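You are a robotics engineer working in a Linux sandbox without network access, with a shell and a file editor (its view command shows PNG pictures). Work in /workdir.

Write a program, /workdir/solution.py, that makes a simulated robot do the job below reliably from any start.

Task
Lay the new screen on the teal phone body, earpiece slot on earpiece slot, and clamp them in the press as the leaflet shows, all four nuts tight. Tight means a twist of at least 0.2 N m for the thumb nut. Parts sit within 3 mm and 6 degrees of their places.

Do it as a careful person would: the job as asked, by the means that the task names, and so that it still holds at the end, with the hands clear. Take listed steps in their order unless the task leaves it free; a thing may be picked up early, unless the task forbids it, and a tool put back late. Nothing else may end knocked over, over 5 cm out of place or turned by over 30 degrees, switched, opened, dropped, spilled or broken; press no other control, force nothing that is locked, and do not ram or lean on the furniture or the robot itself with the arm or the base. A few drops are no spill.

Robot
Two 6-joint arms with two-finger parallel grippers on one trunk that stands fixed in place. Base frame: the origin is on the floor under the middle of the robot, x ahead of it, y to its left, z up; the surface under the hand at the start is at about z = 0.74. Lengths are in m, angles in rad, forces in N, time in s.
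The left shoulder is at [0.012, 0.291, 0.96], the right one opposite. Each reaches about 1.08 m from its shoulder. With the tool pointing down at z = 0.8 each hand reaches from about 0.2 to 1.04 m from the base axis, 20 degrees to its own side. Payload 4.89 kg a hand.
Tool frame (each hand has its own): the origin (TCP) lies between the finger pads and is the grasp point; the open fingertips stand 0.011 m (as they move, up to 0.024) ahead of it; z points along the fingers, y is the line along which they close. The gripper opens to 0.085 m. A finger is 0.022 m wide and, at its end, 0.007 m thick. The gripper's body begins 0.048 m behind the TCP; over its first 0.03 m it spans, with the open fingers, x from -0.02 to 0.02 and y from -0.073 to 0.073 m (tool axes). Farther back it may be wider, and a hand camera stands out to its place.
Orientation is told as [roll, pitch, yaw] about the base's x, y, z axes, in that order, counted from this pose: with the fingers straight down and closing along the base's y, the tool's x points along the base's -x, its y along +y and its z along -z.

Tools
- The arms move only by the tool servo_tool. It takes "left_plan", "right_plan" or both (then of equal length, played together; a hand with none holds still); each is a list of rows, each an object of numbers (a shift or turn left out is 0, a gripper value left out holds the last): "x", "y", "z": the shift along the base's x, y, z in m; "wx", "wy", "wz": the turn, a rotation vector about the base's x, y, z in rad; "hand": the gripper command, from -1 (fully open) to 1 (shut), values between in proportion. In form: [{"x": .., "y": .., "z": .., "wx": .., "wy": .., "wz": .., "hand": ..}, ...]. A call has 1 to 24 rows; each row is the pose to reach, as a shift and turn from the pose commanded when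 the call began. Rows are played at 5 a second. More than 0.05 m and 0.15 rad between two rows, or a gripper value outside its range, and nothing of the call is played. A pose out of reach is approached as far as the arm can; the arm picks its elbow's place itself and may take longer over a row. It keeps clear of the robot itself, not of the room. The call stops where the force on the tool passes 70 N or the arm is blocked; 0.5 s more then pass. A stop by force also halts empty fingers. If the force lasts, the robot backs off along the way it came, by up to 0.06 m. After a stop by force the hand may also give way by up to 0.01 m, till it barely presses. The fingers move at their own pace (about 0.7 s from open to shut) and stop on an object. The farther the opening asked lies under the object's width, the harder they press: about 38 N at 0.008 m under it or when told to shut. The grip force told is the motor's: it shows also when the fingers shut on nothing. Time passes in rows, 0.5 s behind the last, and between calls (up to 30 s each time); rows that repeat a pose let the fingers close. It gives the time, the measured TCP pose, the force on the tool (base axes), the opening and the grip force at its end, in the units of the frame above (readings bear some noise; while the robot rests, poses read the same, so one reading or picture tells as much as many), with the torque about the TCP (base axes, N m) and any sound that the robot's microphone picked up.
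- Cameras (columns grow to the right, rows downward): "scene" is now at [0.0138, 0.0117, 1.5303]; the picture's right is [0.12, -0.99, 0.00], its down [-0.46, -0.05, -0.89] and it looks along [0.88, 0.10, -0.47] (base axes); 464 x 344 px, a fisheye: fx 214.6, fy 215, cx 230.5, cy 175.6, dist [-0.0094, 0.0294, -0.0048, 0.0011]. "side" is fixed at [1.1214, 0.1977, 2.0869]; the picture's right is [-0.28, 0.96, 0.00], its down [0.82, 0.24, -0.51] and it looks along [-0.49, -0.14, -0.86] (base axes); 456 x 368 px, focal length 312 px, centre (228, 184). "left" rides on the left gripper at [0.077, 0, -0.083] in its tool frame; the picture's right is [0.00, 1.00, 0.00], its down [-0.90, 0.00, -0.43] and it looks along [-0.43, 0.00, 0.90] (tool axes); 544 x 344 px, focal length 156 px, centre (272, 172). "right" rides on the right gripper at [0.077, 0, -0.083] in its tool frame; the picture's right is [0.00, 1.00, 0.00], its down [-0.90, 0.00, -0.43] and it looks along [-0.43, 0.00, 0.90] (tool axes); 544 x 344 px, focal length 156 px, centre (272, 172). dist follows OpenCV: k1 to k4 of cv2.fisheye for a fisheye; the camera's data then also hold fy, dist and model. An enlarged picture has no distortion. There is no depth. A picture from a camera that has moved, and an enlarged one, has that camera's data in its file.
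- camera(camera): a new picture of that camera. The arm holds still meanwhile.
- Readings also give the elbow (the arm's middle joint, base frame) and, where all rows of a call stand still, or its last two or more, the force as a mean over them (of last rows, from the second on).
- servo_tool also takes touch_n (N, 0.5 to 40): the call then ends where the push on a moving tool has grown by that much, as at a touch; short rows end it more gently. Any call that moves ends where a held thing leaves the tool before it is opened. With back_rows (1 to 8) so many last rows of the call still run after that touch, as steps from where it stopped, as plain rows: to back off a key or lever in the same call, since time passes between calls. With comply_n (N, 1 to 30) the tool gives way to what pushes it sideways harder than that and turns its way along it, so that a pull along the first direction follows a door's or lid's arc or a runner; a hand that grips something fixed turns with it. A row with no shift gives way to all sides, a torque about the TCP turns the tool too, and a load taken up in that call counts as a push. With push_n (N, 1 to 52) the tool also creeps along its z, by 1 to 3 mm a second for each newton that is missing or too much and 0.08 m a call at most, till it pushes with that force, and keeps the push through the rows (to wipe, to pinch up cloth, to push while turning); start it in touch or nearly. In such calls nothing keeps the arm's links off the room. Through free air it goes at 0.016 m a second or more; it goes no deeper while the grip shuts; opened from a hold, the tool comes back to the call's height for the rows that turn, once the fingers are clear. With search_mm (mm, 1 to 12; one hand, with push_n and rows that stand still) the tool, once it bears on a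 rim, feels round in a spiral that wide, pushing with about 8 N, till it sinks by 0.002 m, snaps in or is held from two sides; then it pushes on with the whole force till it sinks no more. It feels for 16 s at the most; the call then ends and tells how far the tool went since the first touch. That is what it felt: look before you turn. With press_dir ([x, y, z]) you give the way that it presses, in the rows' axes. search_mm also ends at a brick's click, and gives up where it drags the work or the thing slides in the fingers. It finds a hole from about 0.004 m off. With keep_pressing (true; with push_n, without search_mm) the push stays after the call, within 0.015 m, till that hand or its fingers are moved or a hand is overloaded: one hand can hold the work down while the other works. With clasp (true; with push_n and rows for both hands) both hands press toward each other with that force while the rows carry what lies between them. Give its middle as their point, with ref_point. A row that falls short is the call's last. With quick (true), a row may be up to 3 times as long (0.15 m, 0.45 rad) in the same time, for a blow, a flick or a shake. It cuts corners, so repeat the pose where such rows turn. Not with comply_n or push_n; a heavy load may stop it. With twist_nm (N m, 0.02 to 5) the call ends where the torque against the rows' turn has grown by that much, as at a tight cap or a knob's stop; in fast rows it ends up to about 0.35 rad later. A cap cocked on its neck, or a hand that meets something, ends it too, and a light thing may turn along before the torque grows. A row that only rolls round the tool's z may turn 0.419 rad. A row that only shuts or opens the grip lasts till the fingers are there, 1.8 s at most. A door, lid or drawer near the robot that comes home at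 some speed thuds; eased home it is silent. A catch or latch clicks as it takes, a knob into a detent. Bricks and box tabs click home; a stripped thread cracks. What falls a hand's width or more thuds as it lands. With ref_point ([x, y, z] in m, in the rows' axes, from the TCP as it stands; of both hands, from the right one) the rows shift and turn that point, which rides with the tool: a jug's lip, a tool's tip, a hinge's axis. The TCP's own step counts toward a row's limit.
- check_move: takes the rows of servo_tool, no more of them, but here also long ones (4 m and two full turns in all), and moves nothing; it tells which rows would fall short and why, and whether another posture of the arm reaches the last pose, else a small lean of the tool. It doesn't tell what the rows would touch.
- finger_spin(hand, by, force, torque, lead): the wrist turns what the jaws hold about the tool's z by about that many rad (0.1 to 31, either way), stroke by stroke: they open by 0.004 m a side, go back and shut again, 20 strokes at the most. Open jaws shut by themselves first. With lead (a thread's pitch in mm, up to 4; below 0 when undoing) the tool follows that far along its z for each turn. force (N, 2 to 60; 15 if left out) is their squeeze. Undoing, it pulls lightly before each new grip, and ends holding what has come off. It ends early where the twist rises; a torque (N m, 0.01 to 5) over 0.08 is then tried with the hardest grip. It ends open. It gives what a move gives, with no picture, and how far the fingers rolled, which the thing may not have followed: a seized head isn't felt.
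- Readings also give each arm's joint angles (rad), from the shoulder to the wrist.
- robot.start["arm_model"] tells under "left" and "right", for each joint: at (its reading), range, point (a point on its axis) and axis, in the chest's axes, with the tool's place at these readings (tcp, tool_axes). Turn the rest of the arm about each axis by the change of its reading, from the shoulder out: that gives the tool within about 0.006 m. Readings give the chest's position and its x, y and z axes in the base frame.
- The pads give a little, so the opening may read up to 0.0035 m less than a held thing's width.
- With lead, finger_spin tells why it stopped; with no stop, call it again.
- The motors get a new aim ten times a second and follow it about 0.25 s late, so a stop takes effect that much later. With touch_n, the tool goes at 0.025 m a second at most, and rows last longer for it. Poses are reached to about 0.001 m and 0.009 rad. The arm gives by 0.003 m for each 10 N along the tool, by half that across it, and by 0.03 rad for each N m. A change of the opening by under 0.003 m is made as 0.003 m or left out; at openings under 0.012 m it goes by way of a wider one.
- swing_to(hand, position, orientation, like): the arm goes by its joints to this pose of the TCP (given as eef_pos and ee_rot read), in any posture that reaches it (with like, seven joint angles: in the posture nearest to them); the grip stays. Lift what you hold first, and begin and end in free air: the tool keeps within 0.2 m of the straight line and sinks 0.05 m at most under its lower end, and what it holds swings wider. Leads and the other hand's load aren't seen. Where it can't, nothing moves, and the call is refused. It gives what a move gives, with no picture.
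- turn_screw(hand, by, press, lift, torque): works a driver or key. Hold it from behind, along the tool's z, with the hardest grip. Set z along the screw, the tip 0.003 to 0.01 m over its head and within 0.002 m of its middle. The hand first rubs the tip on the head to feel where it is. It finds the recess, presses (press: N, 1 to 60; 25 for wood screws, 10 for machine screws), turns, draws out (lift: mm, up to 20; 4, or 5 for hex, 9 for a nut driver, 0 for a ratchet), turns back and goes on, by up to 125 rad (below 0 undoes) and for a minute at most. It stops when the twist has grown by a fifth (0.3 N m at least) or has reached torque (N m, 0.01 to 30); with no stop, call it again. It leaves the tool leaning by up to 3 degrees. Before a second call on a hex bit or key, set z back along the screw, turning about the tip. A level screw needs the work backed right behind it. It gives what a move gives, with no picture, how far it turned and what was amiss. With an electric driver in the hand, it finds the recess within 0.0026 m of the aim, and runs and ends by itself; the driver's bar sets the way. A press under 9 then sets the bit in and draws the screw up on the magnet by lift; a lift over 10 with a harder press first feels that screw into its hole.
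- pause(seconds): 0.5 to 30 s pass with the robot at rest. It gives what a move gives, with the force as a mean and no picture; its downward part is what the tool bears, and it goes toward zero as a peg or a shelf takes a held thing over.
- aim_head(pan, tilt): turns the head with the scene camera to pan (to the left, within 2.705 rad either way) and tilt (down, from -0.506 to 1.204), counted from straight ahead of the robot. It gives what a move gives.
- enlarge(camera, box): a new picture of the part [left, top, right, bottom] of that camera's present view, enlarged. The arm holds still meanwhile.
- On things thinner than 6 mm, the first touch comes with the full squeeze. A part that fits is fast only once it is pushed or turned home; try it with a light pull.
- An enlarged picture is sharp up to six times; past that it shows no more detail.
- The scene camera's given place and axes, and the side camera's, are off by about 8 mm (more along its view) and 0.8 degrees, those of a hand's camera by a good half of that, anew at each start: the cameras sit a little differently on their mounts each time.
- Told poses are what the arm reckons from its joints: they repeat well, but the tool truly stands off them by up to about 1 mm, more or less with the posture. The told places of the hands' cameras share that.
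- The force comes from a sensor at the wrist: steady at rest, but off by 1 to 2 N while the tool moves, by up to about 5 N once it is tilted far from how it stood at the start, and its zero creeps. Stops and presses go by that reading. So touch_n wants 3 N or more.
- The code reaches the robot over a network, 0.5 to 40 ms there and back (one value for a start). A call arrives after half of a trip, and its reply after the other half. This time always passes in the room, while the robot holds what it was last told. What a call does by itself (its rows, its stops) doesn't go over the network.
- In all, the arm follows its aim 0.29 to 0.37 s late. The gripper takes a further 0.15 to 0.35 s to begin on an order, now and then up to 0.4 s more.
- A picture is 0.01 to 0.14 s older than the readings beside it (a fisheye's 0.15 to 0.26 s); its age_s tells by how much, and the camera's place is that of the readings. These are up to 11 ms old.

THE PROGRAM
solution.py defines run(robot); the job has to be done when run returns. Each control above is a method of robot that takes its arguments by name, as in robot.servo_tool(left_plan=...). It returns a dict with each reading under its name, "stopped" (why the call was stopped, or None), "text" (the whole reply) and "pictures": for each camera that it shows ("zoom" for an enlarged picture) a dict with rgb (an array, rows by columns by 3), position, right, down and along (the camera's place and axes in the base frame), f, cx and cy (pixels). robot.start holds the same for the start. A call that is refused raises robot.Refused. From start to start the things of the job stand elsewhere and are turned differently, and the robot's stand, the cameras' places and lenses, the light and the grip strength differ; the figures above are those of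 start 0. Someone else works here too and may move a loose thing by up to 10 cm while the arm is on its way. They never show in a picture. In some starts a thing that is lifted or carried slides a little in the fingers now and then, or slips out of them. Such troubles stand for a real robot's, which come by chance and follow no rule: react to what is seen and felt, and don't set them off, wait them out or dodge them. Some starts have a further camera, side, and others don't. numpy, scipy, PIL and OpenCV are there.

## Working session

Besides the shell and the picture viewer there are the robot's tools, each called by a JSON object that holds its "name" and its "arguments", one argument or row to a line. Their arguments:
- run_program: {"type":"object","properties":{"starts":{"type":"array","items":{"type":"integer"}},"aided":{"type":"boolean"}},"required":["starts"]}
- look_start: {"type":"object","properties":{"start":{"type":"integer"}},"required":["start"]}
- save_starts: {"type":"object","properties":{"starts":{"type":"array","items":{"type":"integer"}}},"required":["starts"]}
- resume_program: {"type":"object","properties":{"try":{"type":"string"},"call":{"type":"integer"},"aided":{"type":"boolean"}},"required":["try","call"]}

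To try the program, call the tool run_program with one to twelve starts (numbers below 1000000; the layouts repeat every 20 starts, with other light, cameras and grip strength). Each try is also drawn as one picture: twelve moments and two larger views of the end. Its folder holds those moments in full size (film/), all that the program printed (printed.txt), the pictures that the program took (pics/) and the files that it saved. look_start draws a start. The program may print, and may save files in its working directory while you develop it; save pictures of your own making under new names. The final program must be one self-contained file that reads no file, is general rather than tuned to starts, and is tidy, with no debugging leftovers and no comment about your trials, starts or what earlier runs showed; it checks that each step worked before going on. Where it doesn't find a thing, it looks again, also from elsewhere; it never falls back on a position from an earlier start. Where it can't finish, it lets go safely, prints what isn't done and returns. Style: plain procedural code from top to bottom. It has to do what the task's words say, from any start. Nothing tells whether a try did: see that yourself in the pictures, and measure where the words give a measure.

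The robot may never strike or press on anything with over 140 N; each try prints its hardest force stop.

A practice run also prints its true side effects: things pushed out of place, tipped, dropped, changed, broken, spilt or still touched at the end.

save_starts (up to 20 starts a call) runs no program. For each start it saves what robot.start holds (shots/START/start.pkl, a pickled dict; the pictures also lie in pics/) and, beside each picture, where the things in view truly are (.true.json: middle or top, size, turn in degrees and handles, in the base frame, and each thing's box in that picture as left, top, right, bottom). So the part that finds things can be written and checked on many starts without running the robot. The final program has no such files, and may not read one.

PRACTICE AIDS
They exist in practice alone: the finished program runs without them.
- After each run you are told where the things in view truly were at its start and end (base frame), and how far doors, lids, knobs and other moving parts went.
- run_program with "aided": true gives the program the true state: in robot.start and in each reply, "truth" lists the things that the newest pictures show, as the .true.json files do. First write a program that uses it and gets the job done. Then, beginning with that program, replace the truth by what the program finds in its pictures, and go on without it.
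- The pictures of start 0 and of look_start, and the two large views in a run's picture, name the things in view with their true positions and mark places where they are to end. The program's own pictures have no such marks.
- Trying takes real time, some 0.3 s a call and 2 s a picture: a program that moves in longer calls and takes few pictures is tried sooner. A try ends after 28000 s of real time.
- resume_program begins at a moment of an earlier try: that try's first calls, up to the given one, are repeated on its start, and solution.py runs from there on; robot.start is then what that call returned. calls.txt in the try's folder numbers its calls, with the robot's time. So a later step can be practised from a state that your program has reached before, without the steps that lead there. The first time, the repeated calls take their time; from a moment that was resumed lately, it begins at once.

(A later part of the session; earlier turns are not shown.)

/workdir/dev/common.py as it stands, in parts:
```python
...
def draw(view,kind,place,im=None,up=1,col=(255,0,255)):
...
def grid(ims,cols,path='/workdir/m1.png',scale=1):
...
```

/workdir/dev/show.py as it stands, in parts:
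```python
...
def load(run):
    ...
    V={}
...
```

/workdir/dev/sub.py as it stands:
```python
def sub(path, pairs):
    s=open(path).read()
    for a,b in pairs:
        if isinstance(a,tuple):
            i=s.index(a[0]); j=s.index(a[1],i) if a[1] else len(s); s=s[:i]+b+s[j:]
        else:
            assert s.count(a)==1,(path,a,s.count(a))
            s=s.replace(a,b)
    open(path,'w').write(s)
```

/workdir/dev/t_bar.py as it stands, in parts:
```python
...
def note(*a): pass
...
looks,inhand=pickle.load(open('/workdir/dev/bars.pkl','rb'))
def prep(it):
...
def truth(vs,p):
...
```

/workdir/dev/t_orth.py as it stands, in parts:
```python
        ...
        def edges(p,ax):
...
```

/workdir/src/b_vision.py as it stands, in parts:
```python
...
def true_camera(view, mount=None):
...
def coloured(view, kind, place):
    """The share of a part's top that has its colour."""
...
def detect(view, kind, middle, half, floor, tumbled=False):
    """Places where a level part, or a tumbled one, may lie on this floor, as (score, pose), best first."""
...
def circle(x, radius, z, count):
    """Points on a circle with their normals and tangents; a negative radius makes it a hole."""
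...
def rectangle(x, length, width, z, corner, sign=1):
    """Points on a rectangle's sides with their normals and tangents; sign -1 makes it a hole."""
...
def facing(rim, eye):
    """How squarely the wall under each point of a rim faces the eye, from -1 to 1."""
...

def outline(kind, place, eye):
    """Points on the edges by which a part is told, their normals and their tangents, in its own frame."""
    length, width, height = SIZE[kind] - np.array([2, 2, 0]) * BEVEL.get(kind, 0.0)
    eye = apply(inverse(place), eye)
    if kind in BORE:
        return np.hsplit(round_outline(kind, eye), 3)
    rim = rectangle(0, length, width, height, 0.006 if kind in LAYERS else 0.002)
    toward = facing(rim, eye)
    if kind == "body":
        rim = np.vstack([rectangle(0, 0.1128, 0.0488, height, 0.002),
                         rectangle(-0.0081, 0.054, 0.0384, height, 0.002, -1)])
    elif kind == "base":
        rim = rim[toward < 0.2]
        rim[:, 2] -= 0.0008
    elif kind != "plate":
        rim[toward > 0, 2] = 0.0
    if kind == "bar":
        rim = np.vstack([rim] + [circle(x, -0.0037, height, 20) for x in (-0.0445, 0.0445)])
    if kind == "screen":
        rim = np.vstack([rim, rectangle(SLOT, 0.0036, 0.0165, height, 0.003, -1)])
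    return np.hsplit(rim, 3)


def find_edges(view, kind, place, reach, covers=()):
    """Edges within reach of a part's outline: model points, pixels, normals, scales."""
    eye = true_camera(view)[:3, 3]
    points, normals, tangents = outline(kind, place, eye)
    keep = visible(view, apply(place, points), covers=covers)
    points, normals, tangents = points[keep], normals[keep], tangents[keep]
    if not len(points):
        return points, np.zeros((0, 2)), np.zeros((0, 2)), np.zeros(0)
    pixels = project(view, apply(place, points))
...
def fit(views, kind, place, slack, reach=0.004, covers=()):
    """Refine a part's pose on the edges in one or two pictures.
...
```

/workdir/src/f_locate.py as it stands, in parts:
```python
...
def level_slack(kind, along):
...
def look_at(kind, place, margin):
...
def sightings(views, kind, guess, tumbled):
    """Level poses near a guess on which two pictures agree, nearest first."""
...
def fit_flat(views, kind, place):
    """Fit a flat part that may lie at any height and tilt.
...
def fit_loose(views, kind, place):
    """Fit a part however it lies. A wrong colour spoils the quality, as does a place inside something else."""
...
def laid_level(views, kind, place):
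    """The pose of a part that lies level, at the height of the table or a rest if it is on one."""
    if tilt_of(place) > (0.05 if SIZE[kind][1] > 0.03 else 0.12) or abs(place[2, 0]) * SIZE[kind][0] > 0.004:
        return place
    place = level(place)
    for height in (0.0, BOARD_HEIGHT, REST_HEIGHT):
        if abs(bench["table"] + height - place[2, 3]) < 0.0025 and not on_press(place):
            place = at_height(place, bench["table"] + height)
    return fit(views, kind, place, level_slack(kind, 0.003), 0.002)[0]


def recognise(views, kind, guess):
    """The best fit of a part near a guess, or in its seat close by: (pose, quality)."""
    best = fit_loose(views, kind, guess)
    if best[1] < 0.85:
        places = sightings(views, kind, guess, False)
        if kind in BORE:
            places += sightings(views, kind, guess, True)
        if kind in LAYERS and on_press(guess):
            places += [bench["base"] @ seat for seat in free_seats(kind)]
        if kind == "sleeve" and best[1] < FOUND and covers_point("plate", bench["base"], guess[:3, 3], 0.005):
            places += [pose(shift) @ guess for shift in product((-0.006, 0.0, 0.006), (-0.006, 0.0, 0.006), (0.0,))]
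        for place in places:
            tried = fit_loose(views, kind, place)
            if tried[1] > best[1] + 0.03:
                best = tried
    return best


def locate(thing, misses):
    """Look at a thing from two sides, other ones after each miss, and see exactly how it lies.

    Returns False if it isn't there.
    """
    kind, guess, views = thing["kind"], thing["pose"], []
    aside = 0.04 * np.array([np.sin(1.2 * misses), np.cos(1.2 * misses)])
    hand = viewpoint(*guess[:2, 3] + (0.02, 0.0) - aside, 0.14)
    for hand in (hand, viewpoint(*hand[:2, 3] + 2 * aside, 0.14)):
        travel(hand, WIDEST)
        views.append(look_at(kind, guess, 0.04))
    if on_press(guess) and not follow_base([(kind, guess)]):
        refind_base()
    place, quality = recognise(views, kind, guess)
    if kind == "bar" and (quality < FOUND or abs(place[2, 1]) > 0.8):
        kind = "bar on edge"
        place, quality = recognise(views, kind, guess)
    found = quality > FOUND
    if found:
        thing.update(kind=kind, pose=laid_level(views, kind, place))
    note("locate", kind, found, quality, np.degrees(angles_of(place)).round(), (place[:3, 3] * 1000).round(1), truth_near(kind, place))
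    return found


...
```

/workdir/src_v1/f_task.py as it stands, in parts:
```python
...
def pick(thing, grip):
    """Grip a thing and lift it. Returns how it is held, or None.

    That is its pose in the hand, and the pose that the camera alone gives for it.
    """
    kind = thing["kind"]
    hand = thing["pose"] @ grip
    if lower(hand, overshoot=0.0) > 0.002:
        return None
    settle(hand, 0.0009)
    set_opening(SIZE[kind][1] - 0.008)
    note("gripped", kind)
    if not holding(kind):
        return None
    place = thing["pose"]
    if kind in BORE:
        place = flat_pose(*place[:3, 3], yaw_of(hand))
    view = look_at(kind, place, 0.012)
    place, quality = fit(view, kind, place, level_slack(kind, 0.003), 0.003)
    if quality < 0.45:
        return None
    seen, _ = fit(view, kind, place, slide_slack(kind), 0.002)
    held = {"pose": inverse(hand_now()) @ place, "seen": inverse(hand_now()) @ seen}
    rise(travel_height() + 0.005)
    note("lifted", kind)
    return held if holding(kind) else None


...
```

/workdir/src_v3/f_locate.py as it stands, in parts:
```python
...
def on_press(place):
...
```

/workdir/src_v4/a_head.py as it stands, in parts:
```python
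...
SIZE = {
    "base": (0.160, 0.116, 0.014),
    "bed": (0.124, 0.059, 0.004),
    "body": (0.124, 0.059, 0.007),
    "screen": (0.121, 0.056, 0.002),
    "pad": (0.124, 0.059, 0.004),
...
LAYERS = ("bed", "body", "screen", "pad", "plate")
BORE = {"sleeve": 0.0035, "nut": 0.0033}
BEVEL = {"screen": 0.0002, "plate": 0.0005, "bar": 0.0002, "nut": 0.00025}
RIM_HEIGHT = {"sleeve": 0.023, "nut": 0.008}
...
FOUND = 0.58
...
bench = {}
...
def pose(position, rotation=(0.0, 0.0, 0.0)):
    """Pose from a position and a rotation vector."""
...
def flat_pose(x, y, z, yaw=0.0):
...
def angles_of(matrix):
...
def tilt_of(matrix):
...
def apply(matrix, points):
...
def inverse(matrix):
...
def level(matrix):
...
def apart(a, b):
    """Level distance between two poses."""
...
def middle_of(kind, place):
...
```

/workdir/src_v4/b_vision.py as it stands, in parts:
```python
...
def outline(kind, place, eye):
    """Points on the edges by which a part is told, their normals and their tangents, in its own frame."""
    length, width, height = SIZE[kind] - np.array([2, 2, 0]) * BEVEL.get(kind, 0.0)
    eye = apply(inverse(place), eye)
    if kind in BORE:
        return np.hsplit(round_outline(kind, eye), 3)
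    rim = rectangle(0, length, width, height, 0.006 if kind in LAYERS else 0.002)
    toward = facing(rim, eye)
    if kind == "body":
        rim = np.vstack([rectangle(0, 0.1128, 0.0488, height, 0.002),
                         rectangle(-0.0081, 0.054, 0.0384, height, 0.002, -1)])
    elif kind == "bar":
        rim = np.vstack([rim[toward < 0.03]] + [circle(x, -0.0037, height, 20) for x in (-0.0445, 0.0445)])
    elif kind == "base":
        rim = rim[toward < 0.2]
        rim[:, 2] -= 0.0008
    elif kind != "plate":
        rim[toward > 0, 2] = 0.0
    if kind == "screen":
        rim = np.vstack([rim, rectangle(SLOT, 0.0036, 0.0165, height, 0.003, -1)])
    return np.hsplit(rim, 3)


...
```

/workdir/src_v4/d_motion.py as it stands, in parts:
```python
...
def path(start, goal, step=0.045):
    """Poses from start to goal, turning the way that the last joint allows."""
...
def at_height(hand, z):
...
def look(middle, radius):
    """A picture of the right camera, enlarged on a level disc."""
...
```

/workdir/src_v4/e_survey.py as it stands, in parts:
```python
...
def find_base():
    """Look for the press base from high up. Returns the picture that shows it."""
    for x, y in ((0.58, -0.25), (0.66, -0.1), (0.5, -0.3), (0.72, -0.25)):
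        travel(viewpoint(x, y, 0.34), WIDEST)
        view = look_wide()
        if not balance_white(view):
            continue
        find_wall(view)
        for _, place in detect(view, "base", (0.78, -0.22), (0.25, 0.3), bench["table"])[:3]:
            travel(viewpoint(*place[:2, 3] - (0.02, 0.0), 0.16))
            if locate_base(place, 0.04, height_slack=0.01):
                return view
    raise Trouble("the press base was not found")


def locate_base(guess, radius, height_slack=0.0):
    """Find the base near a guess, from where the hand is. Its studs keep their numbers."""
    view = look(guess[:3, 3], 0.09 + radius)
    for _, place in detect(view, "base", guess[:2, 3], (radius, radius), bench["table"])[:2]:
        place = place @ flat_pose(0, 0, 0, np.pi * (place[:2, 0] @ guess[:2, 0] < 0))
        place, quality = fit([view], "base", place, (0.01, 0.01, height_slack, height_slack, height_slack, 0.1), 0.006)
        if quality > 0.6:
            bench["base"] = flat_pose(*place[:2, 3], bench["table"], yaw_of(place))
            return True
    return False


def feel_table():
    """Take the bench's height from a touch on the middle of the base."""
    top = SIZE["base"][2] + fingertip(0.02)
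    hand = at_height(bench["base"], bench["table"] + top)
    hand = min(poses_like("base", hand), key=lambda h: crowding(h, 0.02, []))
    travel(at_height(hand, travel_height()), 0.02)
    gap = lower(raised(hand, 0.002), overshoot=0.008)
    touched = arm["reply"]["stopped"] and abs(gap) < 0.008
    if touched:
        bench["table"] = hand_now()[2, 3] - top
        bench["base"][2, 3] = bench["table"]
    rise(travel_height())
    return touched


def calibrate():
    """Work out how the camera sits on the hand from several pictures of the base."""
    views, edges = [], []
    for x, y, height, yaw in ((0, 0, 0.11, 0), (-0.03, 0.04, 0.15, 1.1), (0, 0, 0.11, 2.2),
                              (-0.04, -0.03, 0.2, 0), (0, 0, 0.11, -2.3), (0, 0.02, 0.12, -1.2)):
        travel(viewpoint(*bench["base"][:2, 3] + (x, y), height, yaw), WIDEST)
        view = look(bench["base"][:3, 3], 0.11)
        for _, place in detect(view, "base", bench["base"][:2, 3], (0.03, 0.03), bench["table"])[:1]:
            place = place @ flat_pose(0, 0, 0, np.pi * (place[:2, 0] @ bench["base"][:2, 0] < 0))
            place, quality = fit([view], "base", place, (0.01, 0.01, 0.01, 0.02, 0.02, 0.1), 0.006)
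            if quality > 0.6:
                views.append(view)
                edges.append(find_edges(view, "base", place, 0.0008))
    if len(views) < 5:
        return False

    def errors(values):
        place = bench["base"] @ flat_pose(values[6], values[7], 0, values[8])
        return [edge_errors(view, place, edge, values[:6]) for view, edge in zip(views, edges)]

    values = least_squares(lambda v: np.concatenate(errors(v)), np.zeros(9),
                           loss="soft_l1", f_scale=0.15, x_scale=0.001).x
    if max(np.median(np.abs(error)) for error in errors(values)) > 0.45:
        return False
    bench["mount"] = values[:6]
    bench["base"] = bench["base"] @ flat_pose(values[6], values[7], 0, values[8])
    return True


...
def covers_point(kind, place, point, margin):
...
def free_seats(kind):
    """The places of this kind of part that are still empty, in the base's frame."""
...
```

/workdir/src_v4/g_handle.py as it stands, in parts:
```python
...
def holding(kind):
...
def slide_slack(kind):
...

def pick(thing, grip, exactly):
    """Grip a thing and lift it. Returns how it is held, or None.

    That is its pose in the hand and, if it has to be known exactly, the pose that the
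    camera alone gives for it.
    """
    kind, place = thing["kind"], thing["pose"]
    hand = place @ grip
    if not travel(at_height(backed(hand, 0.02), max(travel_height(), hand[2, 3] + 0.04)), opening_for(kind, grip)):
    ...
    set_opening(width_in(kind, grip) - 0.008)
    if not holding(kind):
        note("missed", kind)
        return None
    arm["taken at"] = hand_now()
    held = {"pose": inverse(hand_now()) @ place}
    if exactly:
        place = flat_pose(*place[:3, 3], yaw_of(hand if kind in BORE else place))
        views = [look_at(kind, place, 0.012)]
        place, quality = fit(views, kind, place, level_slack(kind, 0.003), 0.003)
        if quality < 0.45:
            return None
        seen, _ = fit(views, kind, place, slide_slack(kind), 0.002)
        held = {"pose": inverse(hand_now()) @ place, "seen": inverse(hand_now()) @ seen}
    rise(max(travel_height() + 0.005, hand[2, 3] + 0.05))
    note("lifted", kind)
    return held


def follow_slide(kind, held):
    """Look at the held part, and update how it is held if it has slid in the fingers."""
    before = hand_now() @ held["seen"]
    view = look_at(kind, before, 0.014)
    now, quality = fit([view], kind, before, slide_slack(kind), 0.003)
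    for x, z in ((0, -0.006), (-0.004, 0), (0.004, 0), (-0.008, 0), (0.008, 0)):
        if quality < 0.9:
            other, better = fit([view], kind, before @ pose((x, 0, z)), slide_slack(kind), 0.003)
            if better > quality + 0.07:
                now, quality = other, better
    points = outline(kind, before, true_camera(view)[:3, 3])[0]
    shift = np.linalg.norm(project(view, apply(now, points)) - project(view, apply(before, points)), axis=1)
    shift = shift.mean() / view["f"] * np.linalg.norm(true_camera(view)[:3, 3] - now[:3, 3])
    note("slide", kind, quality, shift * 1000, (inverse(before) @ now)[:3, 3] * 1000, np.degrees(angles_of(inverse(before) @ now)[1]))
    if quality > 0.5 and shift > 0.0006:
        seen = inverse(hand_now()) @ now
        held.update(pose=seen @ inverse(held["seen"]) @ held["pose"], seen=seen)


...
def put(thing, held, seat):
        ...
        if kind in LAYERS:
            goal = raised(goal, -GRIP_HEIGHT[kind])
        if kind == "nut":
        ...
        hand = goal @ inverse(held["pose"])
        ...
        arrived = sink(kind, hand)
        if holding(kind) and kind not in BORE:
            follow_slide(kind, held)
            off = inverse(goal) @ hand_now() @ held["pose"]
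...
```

View /workdir/m1.png

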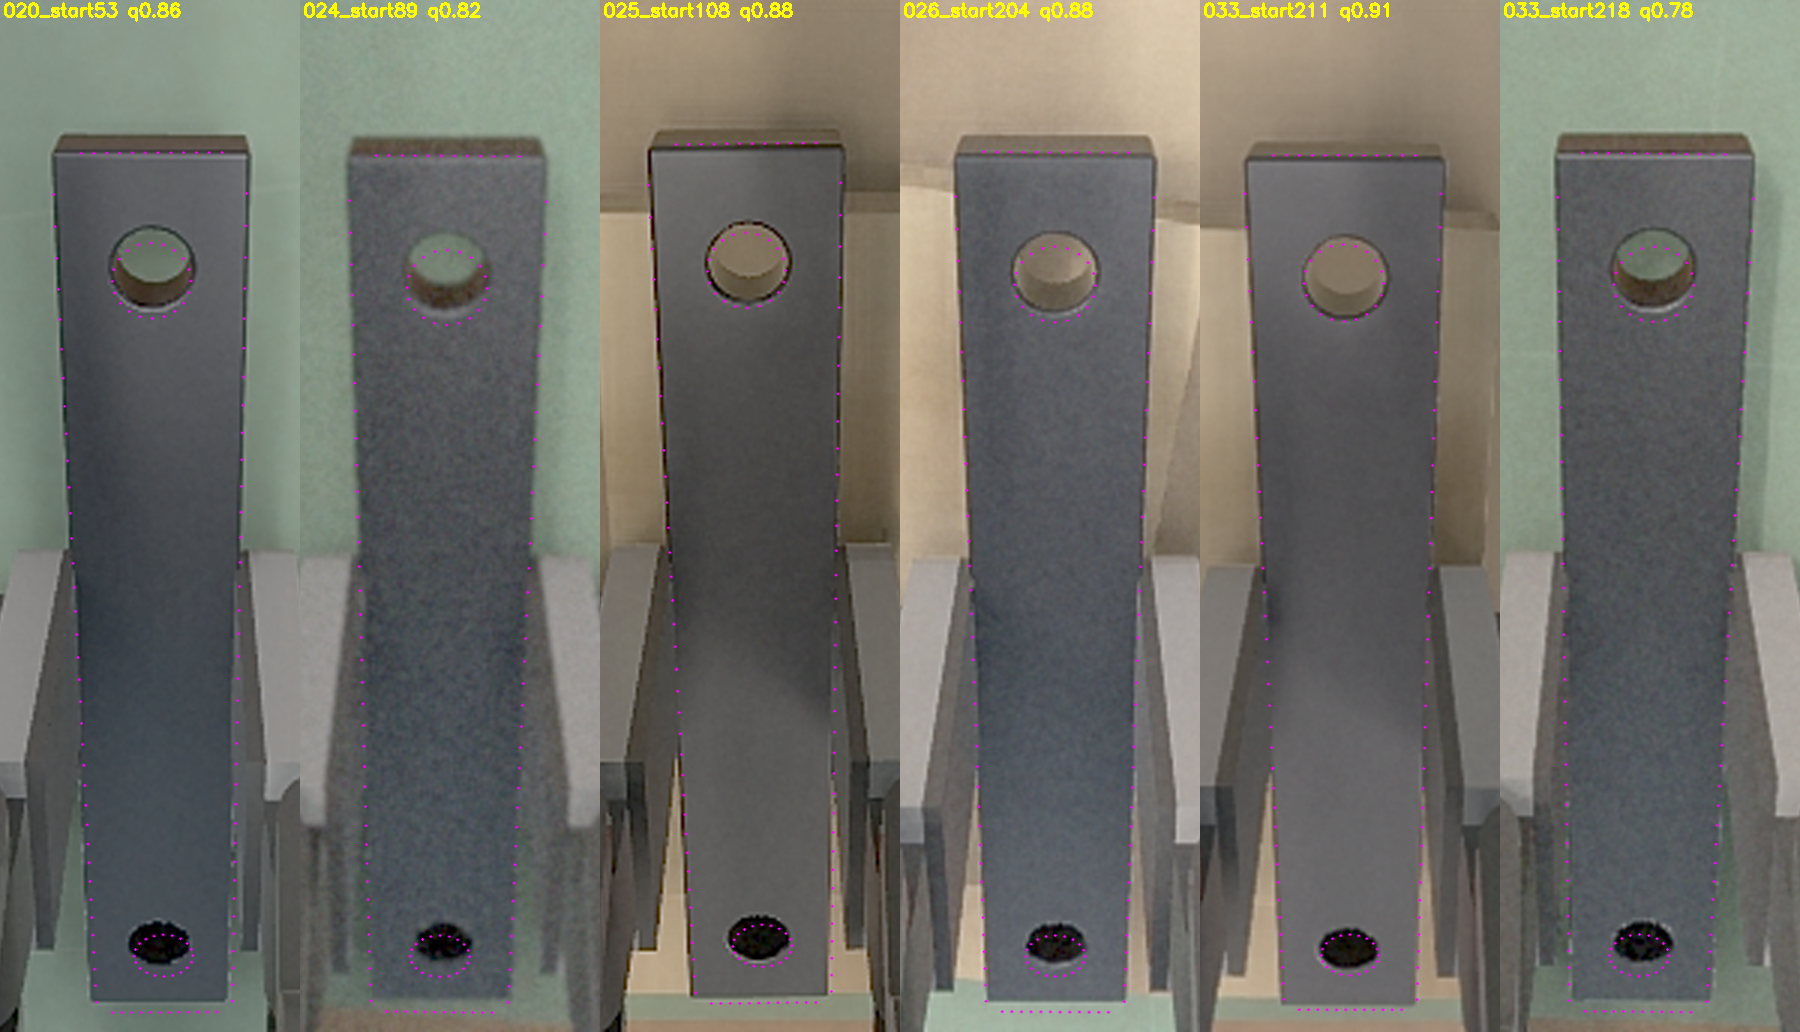

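```bash
cd /workdir/dev; cat > t_bar4.py <<'P'
from t_bar import *
s=open('/workdir/src_v4/b_vision.py').read(); exec(s[s.index('def outline('):s.index('def find_edges')],common.__dict__); old=common.outline
def variant(r,ends,bev):
    def o(kind,place,eye):
        length,width,height=SIZE[kind]-np.array([2,2,0])*bev
        eye=apply(inverse(place),eye); rim=rectangle(0,length,width,height,0.002); toward=facing(rim,eye)
        rim[(toward>0)&(rim[:,3]==0),2]=0
        if not ends: rim=rim[(toward<0)|(rim[:,3]==0)]
        return np.hsplit(np.vstack([rim]+[circle(x,-r,height,20) for x in (-0.0445,0.0445)]),3)
    return o
VAR={'old':old,'3.7 ends':variant(.0037,1,.0002),'3.9 ends':variant(.0039,1,.0002),'3.9':variant(.0039,0,.0002),'3.9 ends b0':variant(.0039,1,0),'3.7 ends b0':variant(.0037,1,0)}
res={k:[] for k in VAR}; state={}; prev=None
for it in inhand:
    v=prep(it)[0]; H=v['hand']; atpick=it['slack'][2]==0
    if atpick: cnt=0; run=it['run']
    else: cnt+=1
    if it['run']!=run or cnt>2: continue
    for k,o in VAR.items():
        common.outline=o
        if atpick:
            p,q=common.fit([v],'bar',it['guess'],level_slack('bar',0.003),0.003); s,q2=common.fit([v],'bar',p,slide_slack('bar'),0.002)
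            state[k]=inverse(H)@s; d=inverse(p)@s
            sg=np.sign(p[:3,0]@H[:3,0]); res[k].append((0,q,d[0,3]*1000*sg,d[2,3]*1000,np.degrees(angles_of(d)[1])*sg))
        else:
            b=H@state[k]; s,q=common.fit([v],'bar',b,slide_slack('bar'),0.003); d=inverse(b)@s; sg=np.sign(b[:3,0]@H[:3,0])
            res[k].append((cnt,q,d[0,3]*1000*sg,d[2,3]*1000,np.degrees(angles_of(d)[1])*sg))
for c in (0,1,2):
    for k in VAR:
        a=np.array(res[k]); b=a[a[:,0]==c][:,1:]; print(f'{k:12}',['pick','hover','down'][c],len(b),'med',np.median(b,0).round(2),'p10',np.percentile(b,10,axis=0).round(2),'p90',np.percentile(b,90,axis=0).round(2))
P
python3 t_bar4.py
```

```text
old          pick 82 med [ 0.96 -1.    0.26  2.2 ] p10 [ 0.87 -1.36 -0.59  0.76] p90 [ 1.   -0.41  1.05  4.39]
3.7 ends     pick 82 med [ 0.9  -0.62  1.27  1.04] p10 [ 0.84 -1.07 -0.23 -0.95] p90 [ 0.95 -0.2   3.02  3.84]
3.9 ends     pick 82 med [ 0.96 -0.73  1.19  1.29] p10 [ 0.9  -1.05 -0.04 -0.28] p90 [ 0.99 -0.23  1.87  3.24]
3.9          pick 82 med [ 0.96 -1.13 -0.2   3.01] p10 [ 0.91 -1.6  -1.18  1.44] p90 [ 1.   -0.47  0.63  4.53]
3.9 ends b0  pick 82 med [ 0.96 -0.04 -0.67  0.34] p10 [ 0.91 -0.42 -1.5  -1.61] p90 [1.   0.33 0.57 2.2 ]
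3.7 ends b0  pick 82 med [ 0.96 -0.06 -0.79  0.54] p10 [ 0.91 -0.41 -1.94 -1.95] p90 [1.   0.43 1.09 2.19]
old          hover 68 med [ 0.95  0.11 -0.27 -0.07] p10 [ 0.88 -0.41 -1.4  -1.85] p90 [1.   0.65 0.74 1.27]
3.7 ends     hover 68 med [ 0.96  0.01 -0.61  0.12] p10 [ 0.9  -0.52 -2.17 -1.52] p90 [1.   0.55 0.85 2.19]
3.9 ends     hover 68 med [ 0.97  0.01 -0.73  0.33] p10 [ 0.89 -0.44 -1.67 -1.63] p90 [1.   0.52 0.39 1.69]
3.9          hover 68 med [ 0.98  0.07 -0.07 -0.36] p10 [ 0.91 -0.37 -1.3  -1.81] p90 [1.   0.65 1.01 1.17]
3.9 ends b0  hover 68 med [ 0.97  0.01 -0.88  0.42] p10 [ 0.88 -0.65 -2.29 -1.51] p90 [1.   0.56 0.56 2.69]
3.7 ends b0  hover 68 med [ 0.95 -0.08 -0.98  0.66] p10 [ 0.86 -0.53 -2.4  -0.87] p90 [1.   0.34 0.42 2.77]
old          down 67 med [ 0.87  1.12  0.14 -0.79] p10 [ 0.77 -0.04 -1.18 -5.33] p90 [0.92 2.55 2.08 1.9 ]
3.7 ends     down 67 med [ 0.89 -0.2  -0.81  0.62] p10 [ 0.83 -0.7  -2.57 -3.94] p90 [0.93 0.74 1.08 3.1 ]
3.9 ends     down 67 med [ 0.89 -0.08 -0.83  0.75] p10 [ 0.84 -0.6  -1.97 -3.26] p90 [0.94 0.64 0.98 2.62]
3.9          down 67 med [ 0.87  1.34  0.74 -1.61] p10 [ 0.8  -0.1  -0.52 -5.32] p90 [0.95 2.7  2.07 1.01]
3.9 ends b0  down 67 med [ 0.89 -0.2  -1.12  1.11] p10 [ 0.84 -0.87 -2.56 -3.52] p90 [0.94 0.62 0.73 3.51]
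3.7 ends b0  down 67 med [ 0.88 -0.15 -0.86  1.02] p10 [ 0.84 -0.77 -2.9  -4.34] p90 [0.92 0.86 1.07 3.62]
```

```bash
cd /workdir; cp src_v4/b_vision.py src/b_vision.py; python3 - <<'P'
import sys; sys.path.insert(0,'dev')
from sub import sub
sub('src/a_head.py',[('"bar": 0.0002,','"bar": 0.0001,')])
sub('src/b_vision.py',[('''        rim = np.vstack([rim[toward < 0.03]] + [circle(x, -0.0037, height, 20) for x in (-0.0445, 0.0445)])
''','''        rim[(toward > 0) & (rim[:, 3] == 0), 2] = 0.0
        rim = np.vstack([rim] + [circle(x, -0.0039, height, 20) for x in (-0.0445, 0.0445)])
''')])
sub('src/e_survey.py',[
('locate_base(place, 0.04, height_slack=0.01)','locate_base(place, 0.04, unsure=0.012)'),
(('def locate_base','def feel_table'),'''def sight_base(view, guess, radius, unsure):
    """The base's pose near a guess, or None. Its studs keep their numbers.

    While the camera's place is unsure by so much, the base may seem nearer, farther or tilted.
    """
    best, highest = None, 0.6
    hits = detect(view, "base", guess[:2, 3], (radius, radius), bench["table"])[:2]
    for (_, place), farther in product(hits, (0, 1, -1, 2, -2) if unsure else (0,)):
        if highest < 0.85:
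            ray = place[:3, 3] - true_camera(view)[:3, 3]
            place = place @ flat_pose(0, 0, 0, np.pi * (place[:2, 0] @ guess[:2, 0] < 0))
            place = pose(farther * unsure * ray / np.linalg.norm(ray)) @ place
            place, quality = fit([view], "base", place, (0.01, 0.01, unsure, 1.5 * unsure, 1.5 * unsure, 0.1), 0.006)
            if quality > highest:
                best, highest = place, quality
    return best


def locate_base(guess, radius, unsure=0.0):
    """Find the base near a guess, from where the hand is."""
    place = sight_base(look(guess[:3, 3], 0.09 + radius), guess, radius, unsure)
    if place is not None:
        bench["base"] = at_height(level(place), bench["table"])
    return place is not None


'''),
(('''        for _, place in detect(view, "base", bench["base"][:2, 3], (0.03, 0.03)''','''    if len(views) < 5'''),'''        place = sight_base(view, bench["base"], 0.035, unsure=0.012)
        if place is not None:
            views.append(view)
            edges.append(find_edges(view, "base", place, 0.0008))
''')])
sub('src/g_handle.py',[
('''def pick(thing, grip, exactly):''','''def fit_held(view, kind, place, slack):
    """Fit a part between the fingers, where it may have slid along or down their pads."""
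    best = fit([view], kind, place, slack, 0.003)
    along = [(x, 0, 0) for x in (-0.004, 0.004, -0.008, 0.008, -0.014, 0.014)]
    for shift in [(0, 0, -0.006)] * (slack[2] > 0) + along:
        if best[1] < 0.9:
            tried = fit([view], kind, place @ pose(shift), slack, 0.003)
            if tried[1] > best[1] + 0.07:
                best = tried
    return best


def pick(thing, grip, exactly):'''),
('''        views = [look_at(kind, place, 0.012)]
        place, quality = fit(views, kind, place, level_slack(kind, 0.003), 0.003)
        if quality < 0.45:
            return None
        seen, _ = fit(views, kind, place, slide_slack(kind), 0.002)
''','''        view = look_at(kind, place, 0.012)
        place, quality = fit_held(view, kind, place, level_slack(kind, 0.003))
        if quality < 0.45 or apart(place, thing["pose"]) > 0.007:
            note("not as located", quality, apart(place, thing["pose"]))
            return None
        seen, _ = fit([view], kind, place, slide_slack(kind), 0.002)
'''),
(('''    now, quality = fit([view], kind, before, slide_slack(kind), 0.003)''','''    points = outline(kind, before'''),'''    now, quality = fit_held(view, kind, before, slide_slack(kind))
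'''),
('if holding(kind) and kind not in BORE:\n            follow_slide','if holding(kind) and kind in LAYERS:\n            follow_slide'),
])
P
./build.sh; cd dev; export OMP_NUM_THREADS=1 OPENBLAS_NUM_THREADS=1; python3 t_bar.py /tmp/bar_D.pkl & cat > t_cal2.py <<'P'
from show import *
import common
for run,ns in (('033_start213',(10,12,14,17,20,22)),('033_start212',None),('033_start216',None)):
    V,F=load(run); 
    ns=ns or [f['n'] for f in F if f['kind']=='base' and f['slack'][3]==0.02][:6]
    f0=[f for f in F if f['kind']=='base'][0]; bench['mount']=np.zeros(6); bench['white']=f0['white']; bench['base']=at_height(level(f0['pose']),bench['table'])
    it=iter(ns); common.travel=lambda *a:None; common.look=lambda *a:V[next(it)]
    t=time.time(); print(run,common.calibrate(),bench['mount'],bench['base'][:3,3],time.time()-t)
P
python3 t_cal2.py; grep -h calibrate ../runs/033_start21[26]/log.txt; wait; python3 t_bar2.py /tmp/bar_C.pkl /tmp/bar_D.pkl | grep -v "miss.*miss"
```

```text
1745 solution.py
033_start213 True [-0.0009 -0.0025 -0.0189 -0.0004  0.0036 -0.0007] [ 0.6283 -0.217   0.7403] 0.4867818355560303
033_start212 True [-0.0042  0.0063 -0.0143 -0.0026 -0.0072  0.012 ] [ 0.7346 -0.2283  0.7403] 0.41646409034729004
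033_start216 True [ 0.0057 -0.0023  0.0026 -0.0039  0.0114 -0.0034] [ 0.6888 -0.2112  0.7399] 0.39507412910461426
[23 t44] calibrate True [-0.0042  0.0063 -0.0143 -0.0026 -0.0073  0.0121] | w 0.0847 g 0.1
[22 t42] calibrate True [ 0.0057 -0.0023  0.0026 -0.0039  0.0114 -0.0034] | w 0.0852 g 0.0
34 02482 735  | askew q0.72 z 39.4 r   2 p   2 | askew q0.68 z 39.1 r   1 p   2 | true tilt 3 z 39 d 1
35 02482 768  | askew q0.76 z 39.4 r   2 p   2 | askew q0.76 z 39.1 r   4 p   2 | true tilt 3 z 39 d 0
36 02482 1000  | askew q0.76 z 39.3 r   1 p   3 | askew q0.77 z 39.3 r   2 p   3 | true tilt 3 z 39 d 1
40 02482 1389  | askew q0.73 z 38.5 r  -4 p   3 | askew q0.71 z 38.3 r  -4 p   3 | true tilt 3 z 39 d 0
46 02483 402  | askew q0.75 z  4.6 r   0 p   0 | askew q0.77 z  4.5 r  -2 p  -5 | true tilt 6 z 5 d 1
50 02486 320  | miss  q0.57 z 36.4 r   0 p   0 | level q0.60 z 36.1 r   0 p   0 | true tilt 0 z 37 d 7
138 026207 277  | level q0.83 z -1.1 r   0 p   0 | askew q0.77 z -2.8 r   0 p   0 
186 033215 323  | askew q0.82 z 22.8 r   1 p -24 | askew q0.60 z 23.8 r  -3 p -24 
```

```bash
cd /workdir/dev; python3 - <<'P'
from t_bar import *
for f in ('old','C','D'):
    R=pickle.load(open(f'/tmp/bar_{f}.pkl','rb')); z=[];q=[];e=[]
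    for it,(p,qq,dt) in zip(looks,R):
        h=(p[2,3]-it['bench']['table'])*1000; d=min((h-x for x in (0,8,16,37)),key=abs)
        if qq>0.58 and tilt_of(p)<0.1:
            z.append(d); q.append(qq); t=truth(it['views'],p)
            if t: e.append(np.linalg.norm(middle_of('bar',p)[:2]-t['centre'][:2])*1000)
    print(f,len(z),'z',np.percentile(z,(0,5,50,95,100)).round(1),'q',np.percentile(q,(0,5,50)).round(2),'xy',np.percentile(e,(50,90,100)).round(1))
P
python3 t_bar3.py /tmp/bar_D.pkl 138 186 50 194
```

```text
old 177 z [-1.6 -0.6  0.3  1.2  2.5] q [0.65 0.75 0.84] xy [0.6 1.  1.4]
C 189 z [-3.4 -1.1  0.2  0.8  2.4] q [0.69 0.75 0.85] xy [0.6 0.9 1.3]
D 190 z [-3.5 -1.2 -0.1  0.6  2.3] q [0.6  0.74 0.85] xy [0.6 0.9 7.3]
```

View /workdir/m1.png

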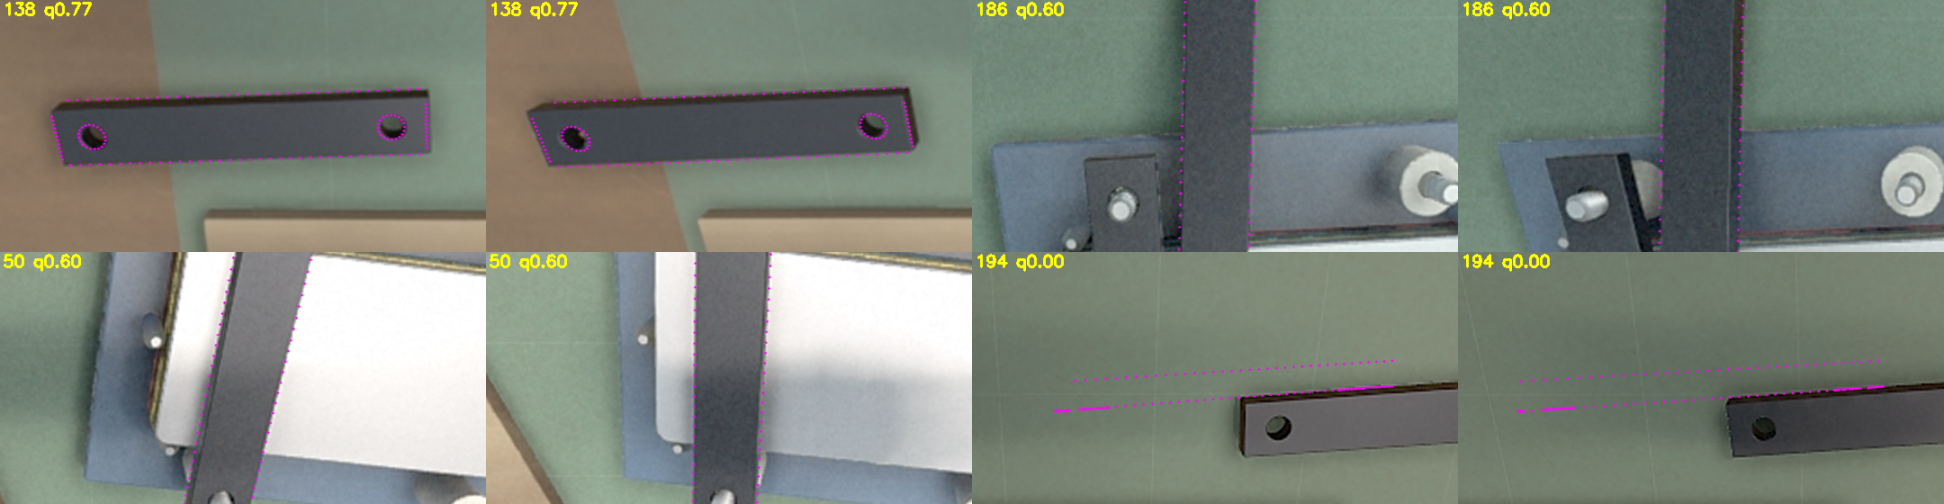

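```bash
cd /workdir; python3 - <<'P'
import sys; sys.path.insert(0,'dev')
from sub import sub
sub('src/f_locate.py',[
('''    place = level(place)
    for height in (0.0, BOARD''','''    place = at_height(level(place), max(place[2, 3], bench["table"]))
    for height in (0.0, BOARD'''),
('''        if kind == "sleeve" and best[1] < FOUND''','''        if kind == "bar" and 0.4 < best[1] < 0.75:
            places += [best[0] @ pose((x, 0, 0)) for x in (-0.008, 0.008, -0.016, 0.016)]
        if kind == "sleeve" and best[1] < FOUND'''),
])
P
cd dev; export OMP_NUM_THREADS=1 OPENBLAS_NUM_THREADS=1; python3 t_bar.py /tmp/bar_E.pkl; python3 t_bar2.py /tmp/bar_D.pkl /tmp/bar_E.pkl | grep -v "miss.*miss"
```

```text
34 02482 735  | askew q0.68 z 39.1 r   1 p   2 | askew q0.68 z 39.1 r   1 p   2 | true tilt 3 z 39 d 1
35 02482 768  | askew q0.76 z 39.1 r   4 p   2 | askew q0.76 z 39.1 r   4 p   2 | true tilt 3 z 39 d 0
36 02482 1000  | askew q0.77 z 39.3 r   2 p   3 | askew q0.77 z 39.3 r   2 p   3 | true tilt 3 z 39 d 1
40 02482 1389  | askew q0.71 z 38.3 r  -4 p   3 | askew q0.71 z 38.3 r  -4 p   3 | true tilt 3 z 39 d 0
46 02483 402  | askew q0.77 z  4.5 r  -2 p  -5 | askew q0.77 z  4.5 r  -2 p  -5 | true tilt 6 z 5 d 1
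138 026207 277  | askew q0.77 z -2.8 r   0 p   0 | askew q0.77 z -2.8 r   0 p   0 
186 033215 323  | askew q0.60 z 23.8 r  -3 p -24 | askew q0.60 z 23.8 r  -3 p -24 
```

```bash
cd /workdir/dev; python3 - <<'P'
from t_bar import *
R=pickle.load(open('/tmp/bar_E.pkl','rb')); ims=[]
for i in (50,186):
    it=looks[i]; vs=prep(it); t=truth(vs,R[i][0]); print(R[i][1],middle_of('bar',R[i][0]),t and t['centre'])
    for v in vs: ims.append(draw(v,'bar',R[i][0],v['raw'].copy()))
grid(ims,2)
P
```

```text
0.5955882352941176 [ 0.6283 -0.2215  0.7807] [0.621, -0.221, 0.781]
0.5963562753036438 [ 0.7078 -0.2003  0.767 ] None
```

View /workdir/m1.png

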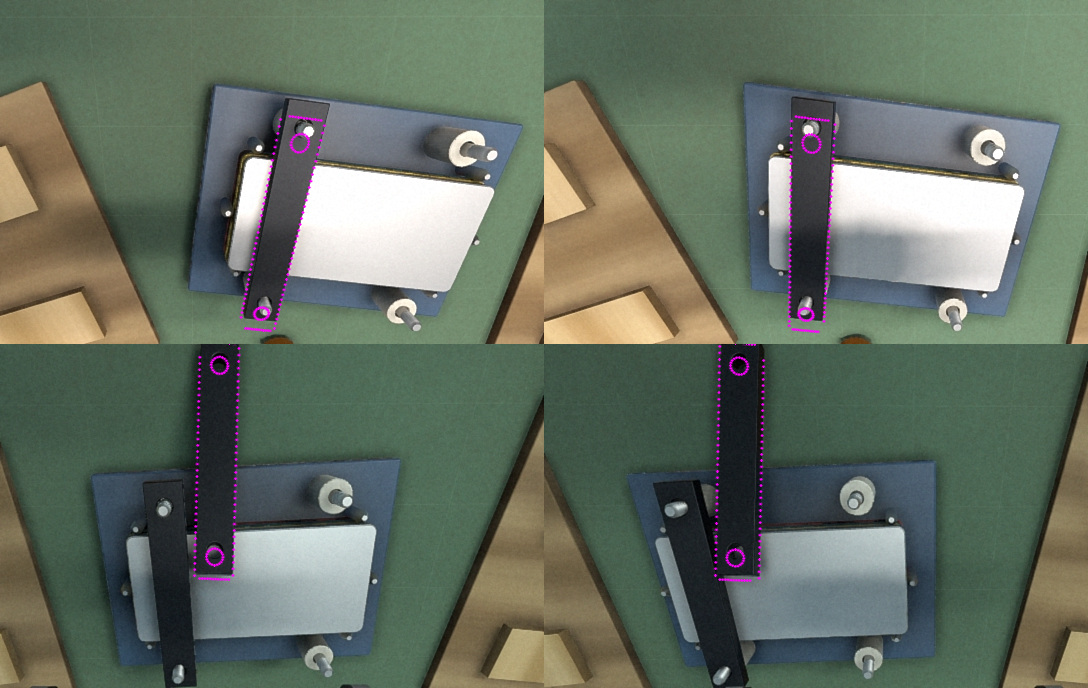

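```bash
cd /workdir/dev; python3 - <<'P'
from t_bar import *
R=pickle.load(open('/tmp/bar_E.pkl','rb')); ims=[]
for i in (50,186):
    it=looks[i]; vs=prep(it); p=R[i][0]
    print([(k,s[:3,3]) for k,s in bench['placed'] if k=='bar'], inverse(bench['base'])[:2]@p[:,3])
    for x in (0,-0.004,0.004,-0.008,0.008,-0.016,0.016):
        a,q=fit_flat(vs,'bar',p@pose((x,0,0))); b,q2=fit_loose(vs,'bar',p@pose((x,0,0)))
        print(x,round(q,2),round(q2,2),middle_of('bar',a),np.degrees(angles_of(a)).round(),[round(coloured(v,'bar',a),2) for v in vs])
P
```

```text
[] [0.0403 0.0072]
0 0.56 0.56 [ 0.6245 -0.2211  0.7808] [  0.   0. 173.] [np.float32(0.95), np.float32(0.91)]
-0.004 0.52 0.52 [ 0.6353 -0.2224  0.7808] [  0.   0. 173.] [np.float32(0.87), np.float32(0.82)]
0.004 0.85 0.85 [ 0.6211 -0.2207  0.7811] [  0.   0. 173.] [np.float32(0.96), np.float32(0.95)]
-0.008 0.53 0.53 [ 0.6354 -0.2224  0.7808] [  0.   0. 173.] [np.float32(0.87), np.float32(0.82)]
0.008 0.84 0.84 [ 0.6211 -0.2207  0.7811] [  0.   0. 173.] [np.float32(0.96), np.float32(0.95)]
-0.016 0.47 0.47 [ 0.6446 -0.2235  0.7797] [  0.   0. 173.] [np.float32(0.76), np.float32(0.75)]
0.016 0.77 0.77 [ 0.621  -0.2207  0.7811] [  0.   0. 173.] [np.float32(0.96), np.float32(0.95)]
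[('bar', array([0.04 , 0.   , 0.037]))] [ 0.0156 -0.0583]
0 0.69 0.69 [ 0.7061 -0.2002  0.7655] [ -4. -24.  -2.] [np.float32(0.98), np.float32(0.96)]
-0.004 0.68 0.68 [ 0.7061 -0.2002  0.7655] [ -4. -24.  -2.] [np.float32(0.98), np.float32(0.96)]
0.004 0.47 0.47 [ 0.7099 -0.1997  0.769 ] [-46. -24.  -2.] [np.float32(0.94), np.float32(0.86)]
-0.008 0.72 0.72 [ 0.7058 -0.2     0.7661] [  2. -23.  -2.] [np.float32(0.98), np.float32(0.97)]
0.008 0.51 0.51 [ 0.7119 -0.2001  0.7659] [ -1. -24.  -2.] [np.float32(0.94), np.float32(0.93)]
-0.016 0.61 0.61 [ 0.6934 -0.1991  0.7617] [-46. -24.  -2.] [np.float32(0.98), np.float32(0.87)]
0.016 0.41 0.41 [ 0.7185 -0.2006  0.7708] [ -4. -24.  -2.] [np.float32(0.88), np.float32(0.9)]
```

```bash
cd /workdir; python3 - <<'P'
import sys; sys.path.insert(0,'dev')
from sub import sub
sub('src/f_locate.py',[
(('def recognise','def locate(thing'),'''def improve(views, kind, best, places):
    """A fit, or a clearly better one from any of these other places."""
    for place in places:
        tried = fit_loose(views, kind, place)
        if tried[1] > best[1] + 0.03:
            best = tried
    return best


def recognise(views, kind, guess):
    """The best fit of a part near a guess, or in its seat close by: (pose, quality)."""
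    best = fit_loose(views, kind, guess)
    if best[1] < 0.85:
        places = sightings(views, kind, guess, False)
        if kind in BORE:
            places += sightings(views, kind, guess, True)
        if kind in LAYERS and on_press(guess):
            places += [bench["base"] @ seat for seat in free_seats(kind)]
        if kind == "sleeve" and best[1] < FOUND and covers_point("plate", bench["base"], guess[:3, 3], 0.005):
            places += [pose(shift) @ guess for shift in product((-0.006, 0.0, 0.006), (-0.006, 0.0, 0.006), (0.0,))]
        best = improve(views, kind, best, places)
    if kind == "bar" and 0.35 < best[1] < 0.75:
        best = improve(views, kind, best, [best[0] @ pose((x, 0, 0)) for x in (-0.008, 0.008, -0.016, 0.016)])
    return best


''')])
P
cd dev; export OMP_NUM_THREADS=1 OPENBLAS_NUM_THREADS=1; python3 t_bar.py /tmp/bar_E.pkl; python3 t_bar2.py /tmp/bar_D.pkl /tmp/bar_E.pkl | grep -v "miss.*miss"; cd ..; ./build.sh
```

```text
34 02482 735  | askew q0.68 z 39.1 r   1 p   2 | askew q0.68 z 39.1 r   1 p   2 | true tilt 3 z 39 d 1
35 02482 768  | askew q0.76 z 39.1 r   4 p   2 | askew q0.76 z 39.1 r   4 p   2 | true tilt 3 z 39 d 0
36 02482 1000  | askew q0.77 z 39.3 r   2 p   3 | askew q0.77 z 39.3 r   2 p   3 | true tilt 3 z 39 d 1
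40 02482 1389  | askew q0.71 z 38.3 r  -4 p   3 | askew q0.71 z 38.3 r  -4 p   3 | true tilt 3 z 39 d 0
46 02483 402  | askew q0.77 z  4.5 r  -2 p  -5 | askew q0.77 z  4.5 r  -2 p  -5 | true tilt 6 z 5 d 1
50 02486 320  | level q0.60 z 36.1 r   0 p   0 | level q0.84 z 36.5 r   0 p   0 | true tilt 0 z 37 d 0
84 025101 399  | miss  q0.50 z 16.0 r   0 p   0 | level q0.93 z 15.7 r   0 p   0 | true tilt 0 z 16 d 0
138 026207 277  | askew q0.77 z -2.8 r   0 p   0 | askew q0.77 z -2.8 r   0 p   0 
161 033210 316  | miss  q0.39 z  7.3 r  34 p  -1 | level q0.70 z  2.3 r   0 p   0 
186 033215 323  | askew q0.60 z 23.8 r  -3 p -24 | askew q0.72 z 23.0 r   2 p -23 
1753 solution.py
```

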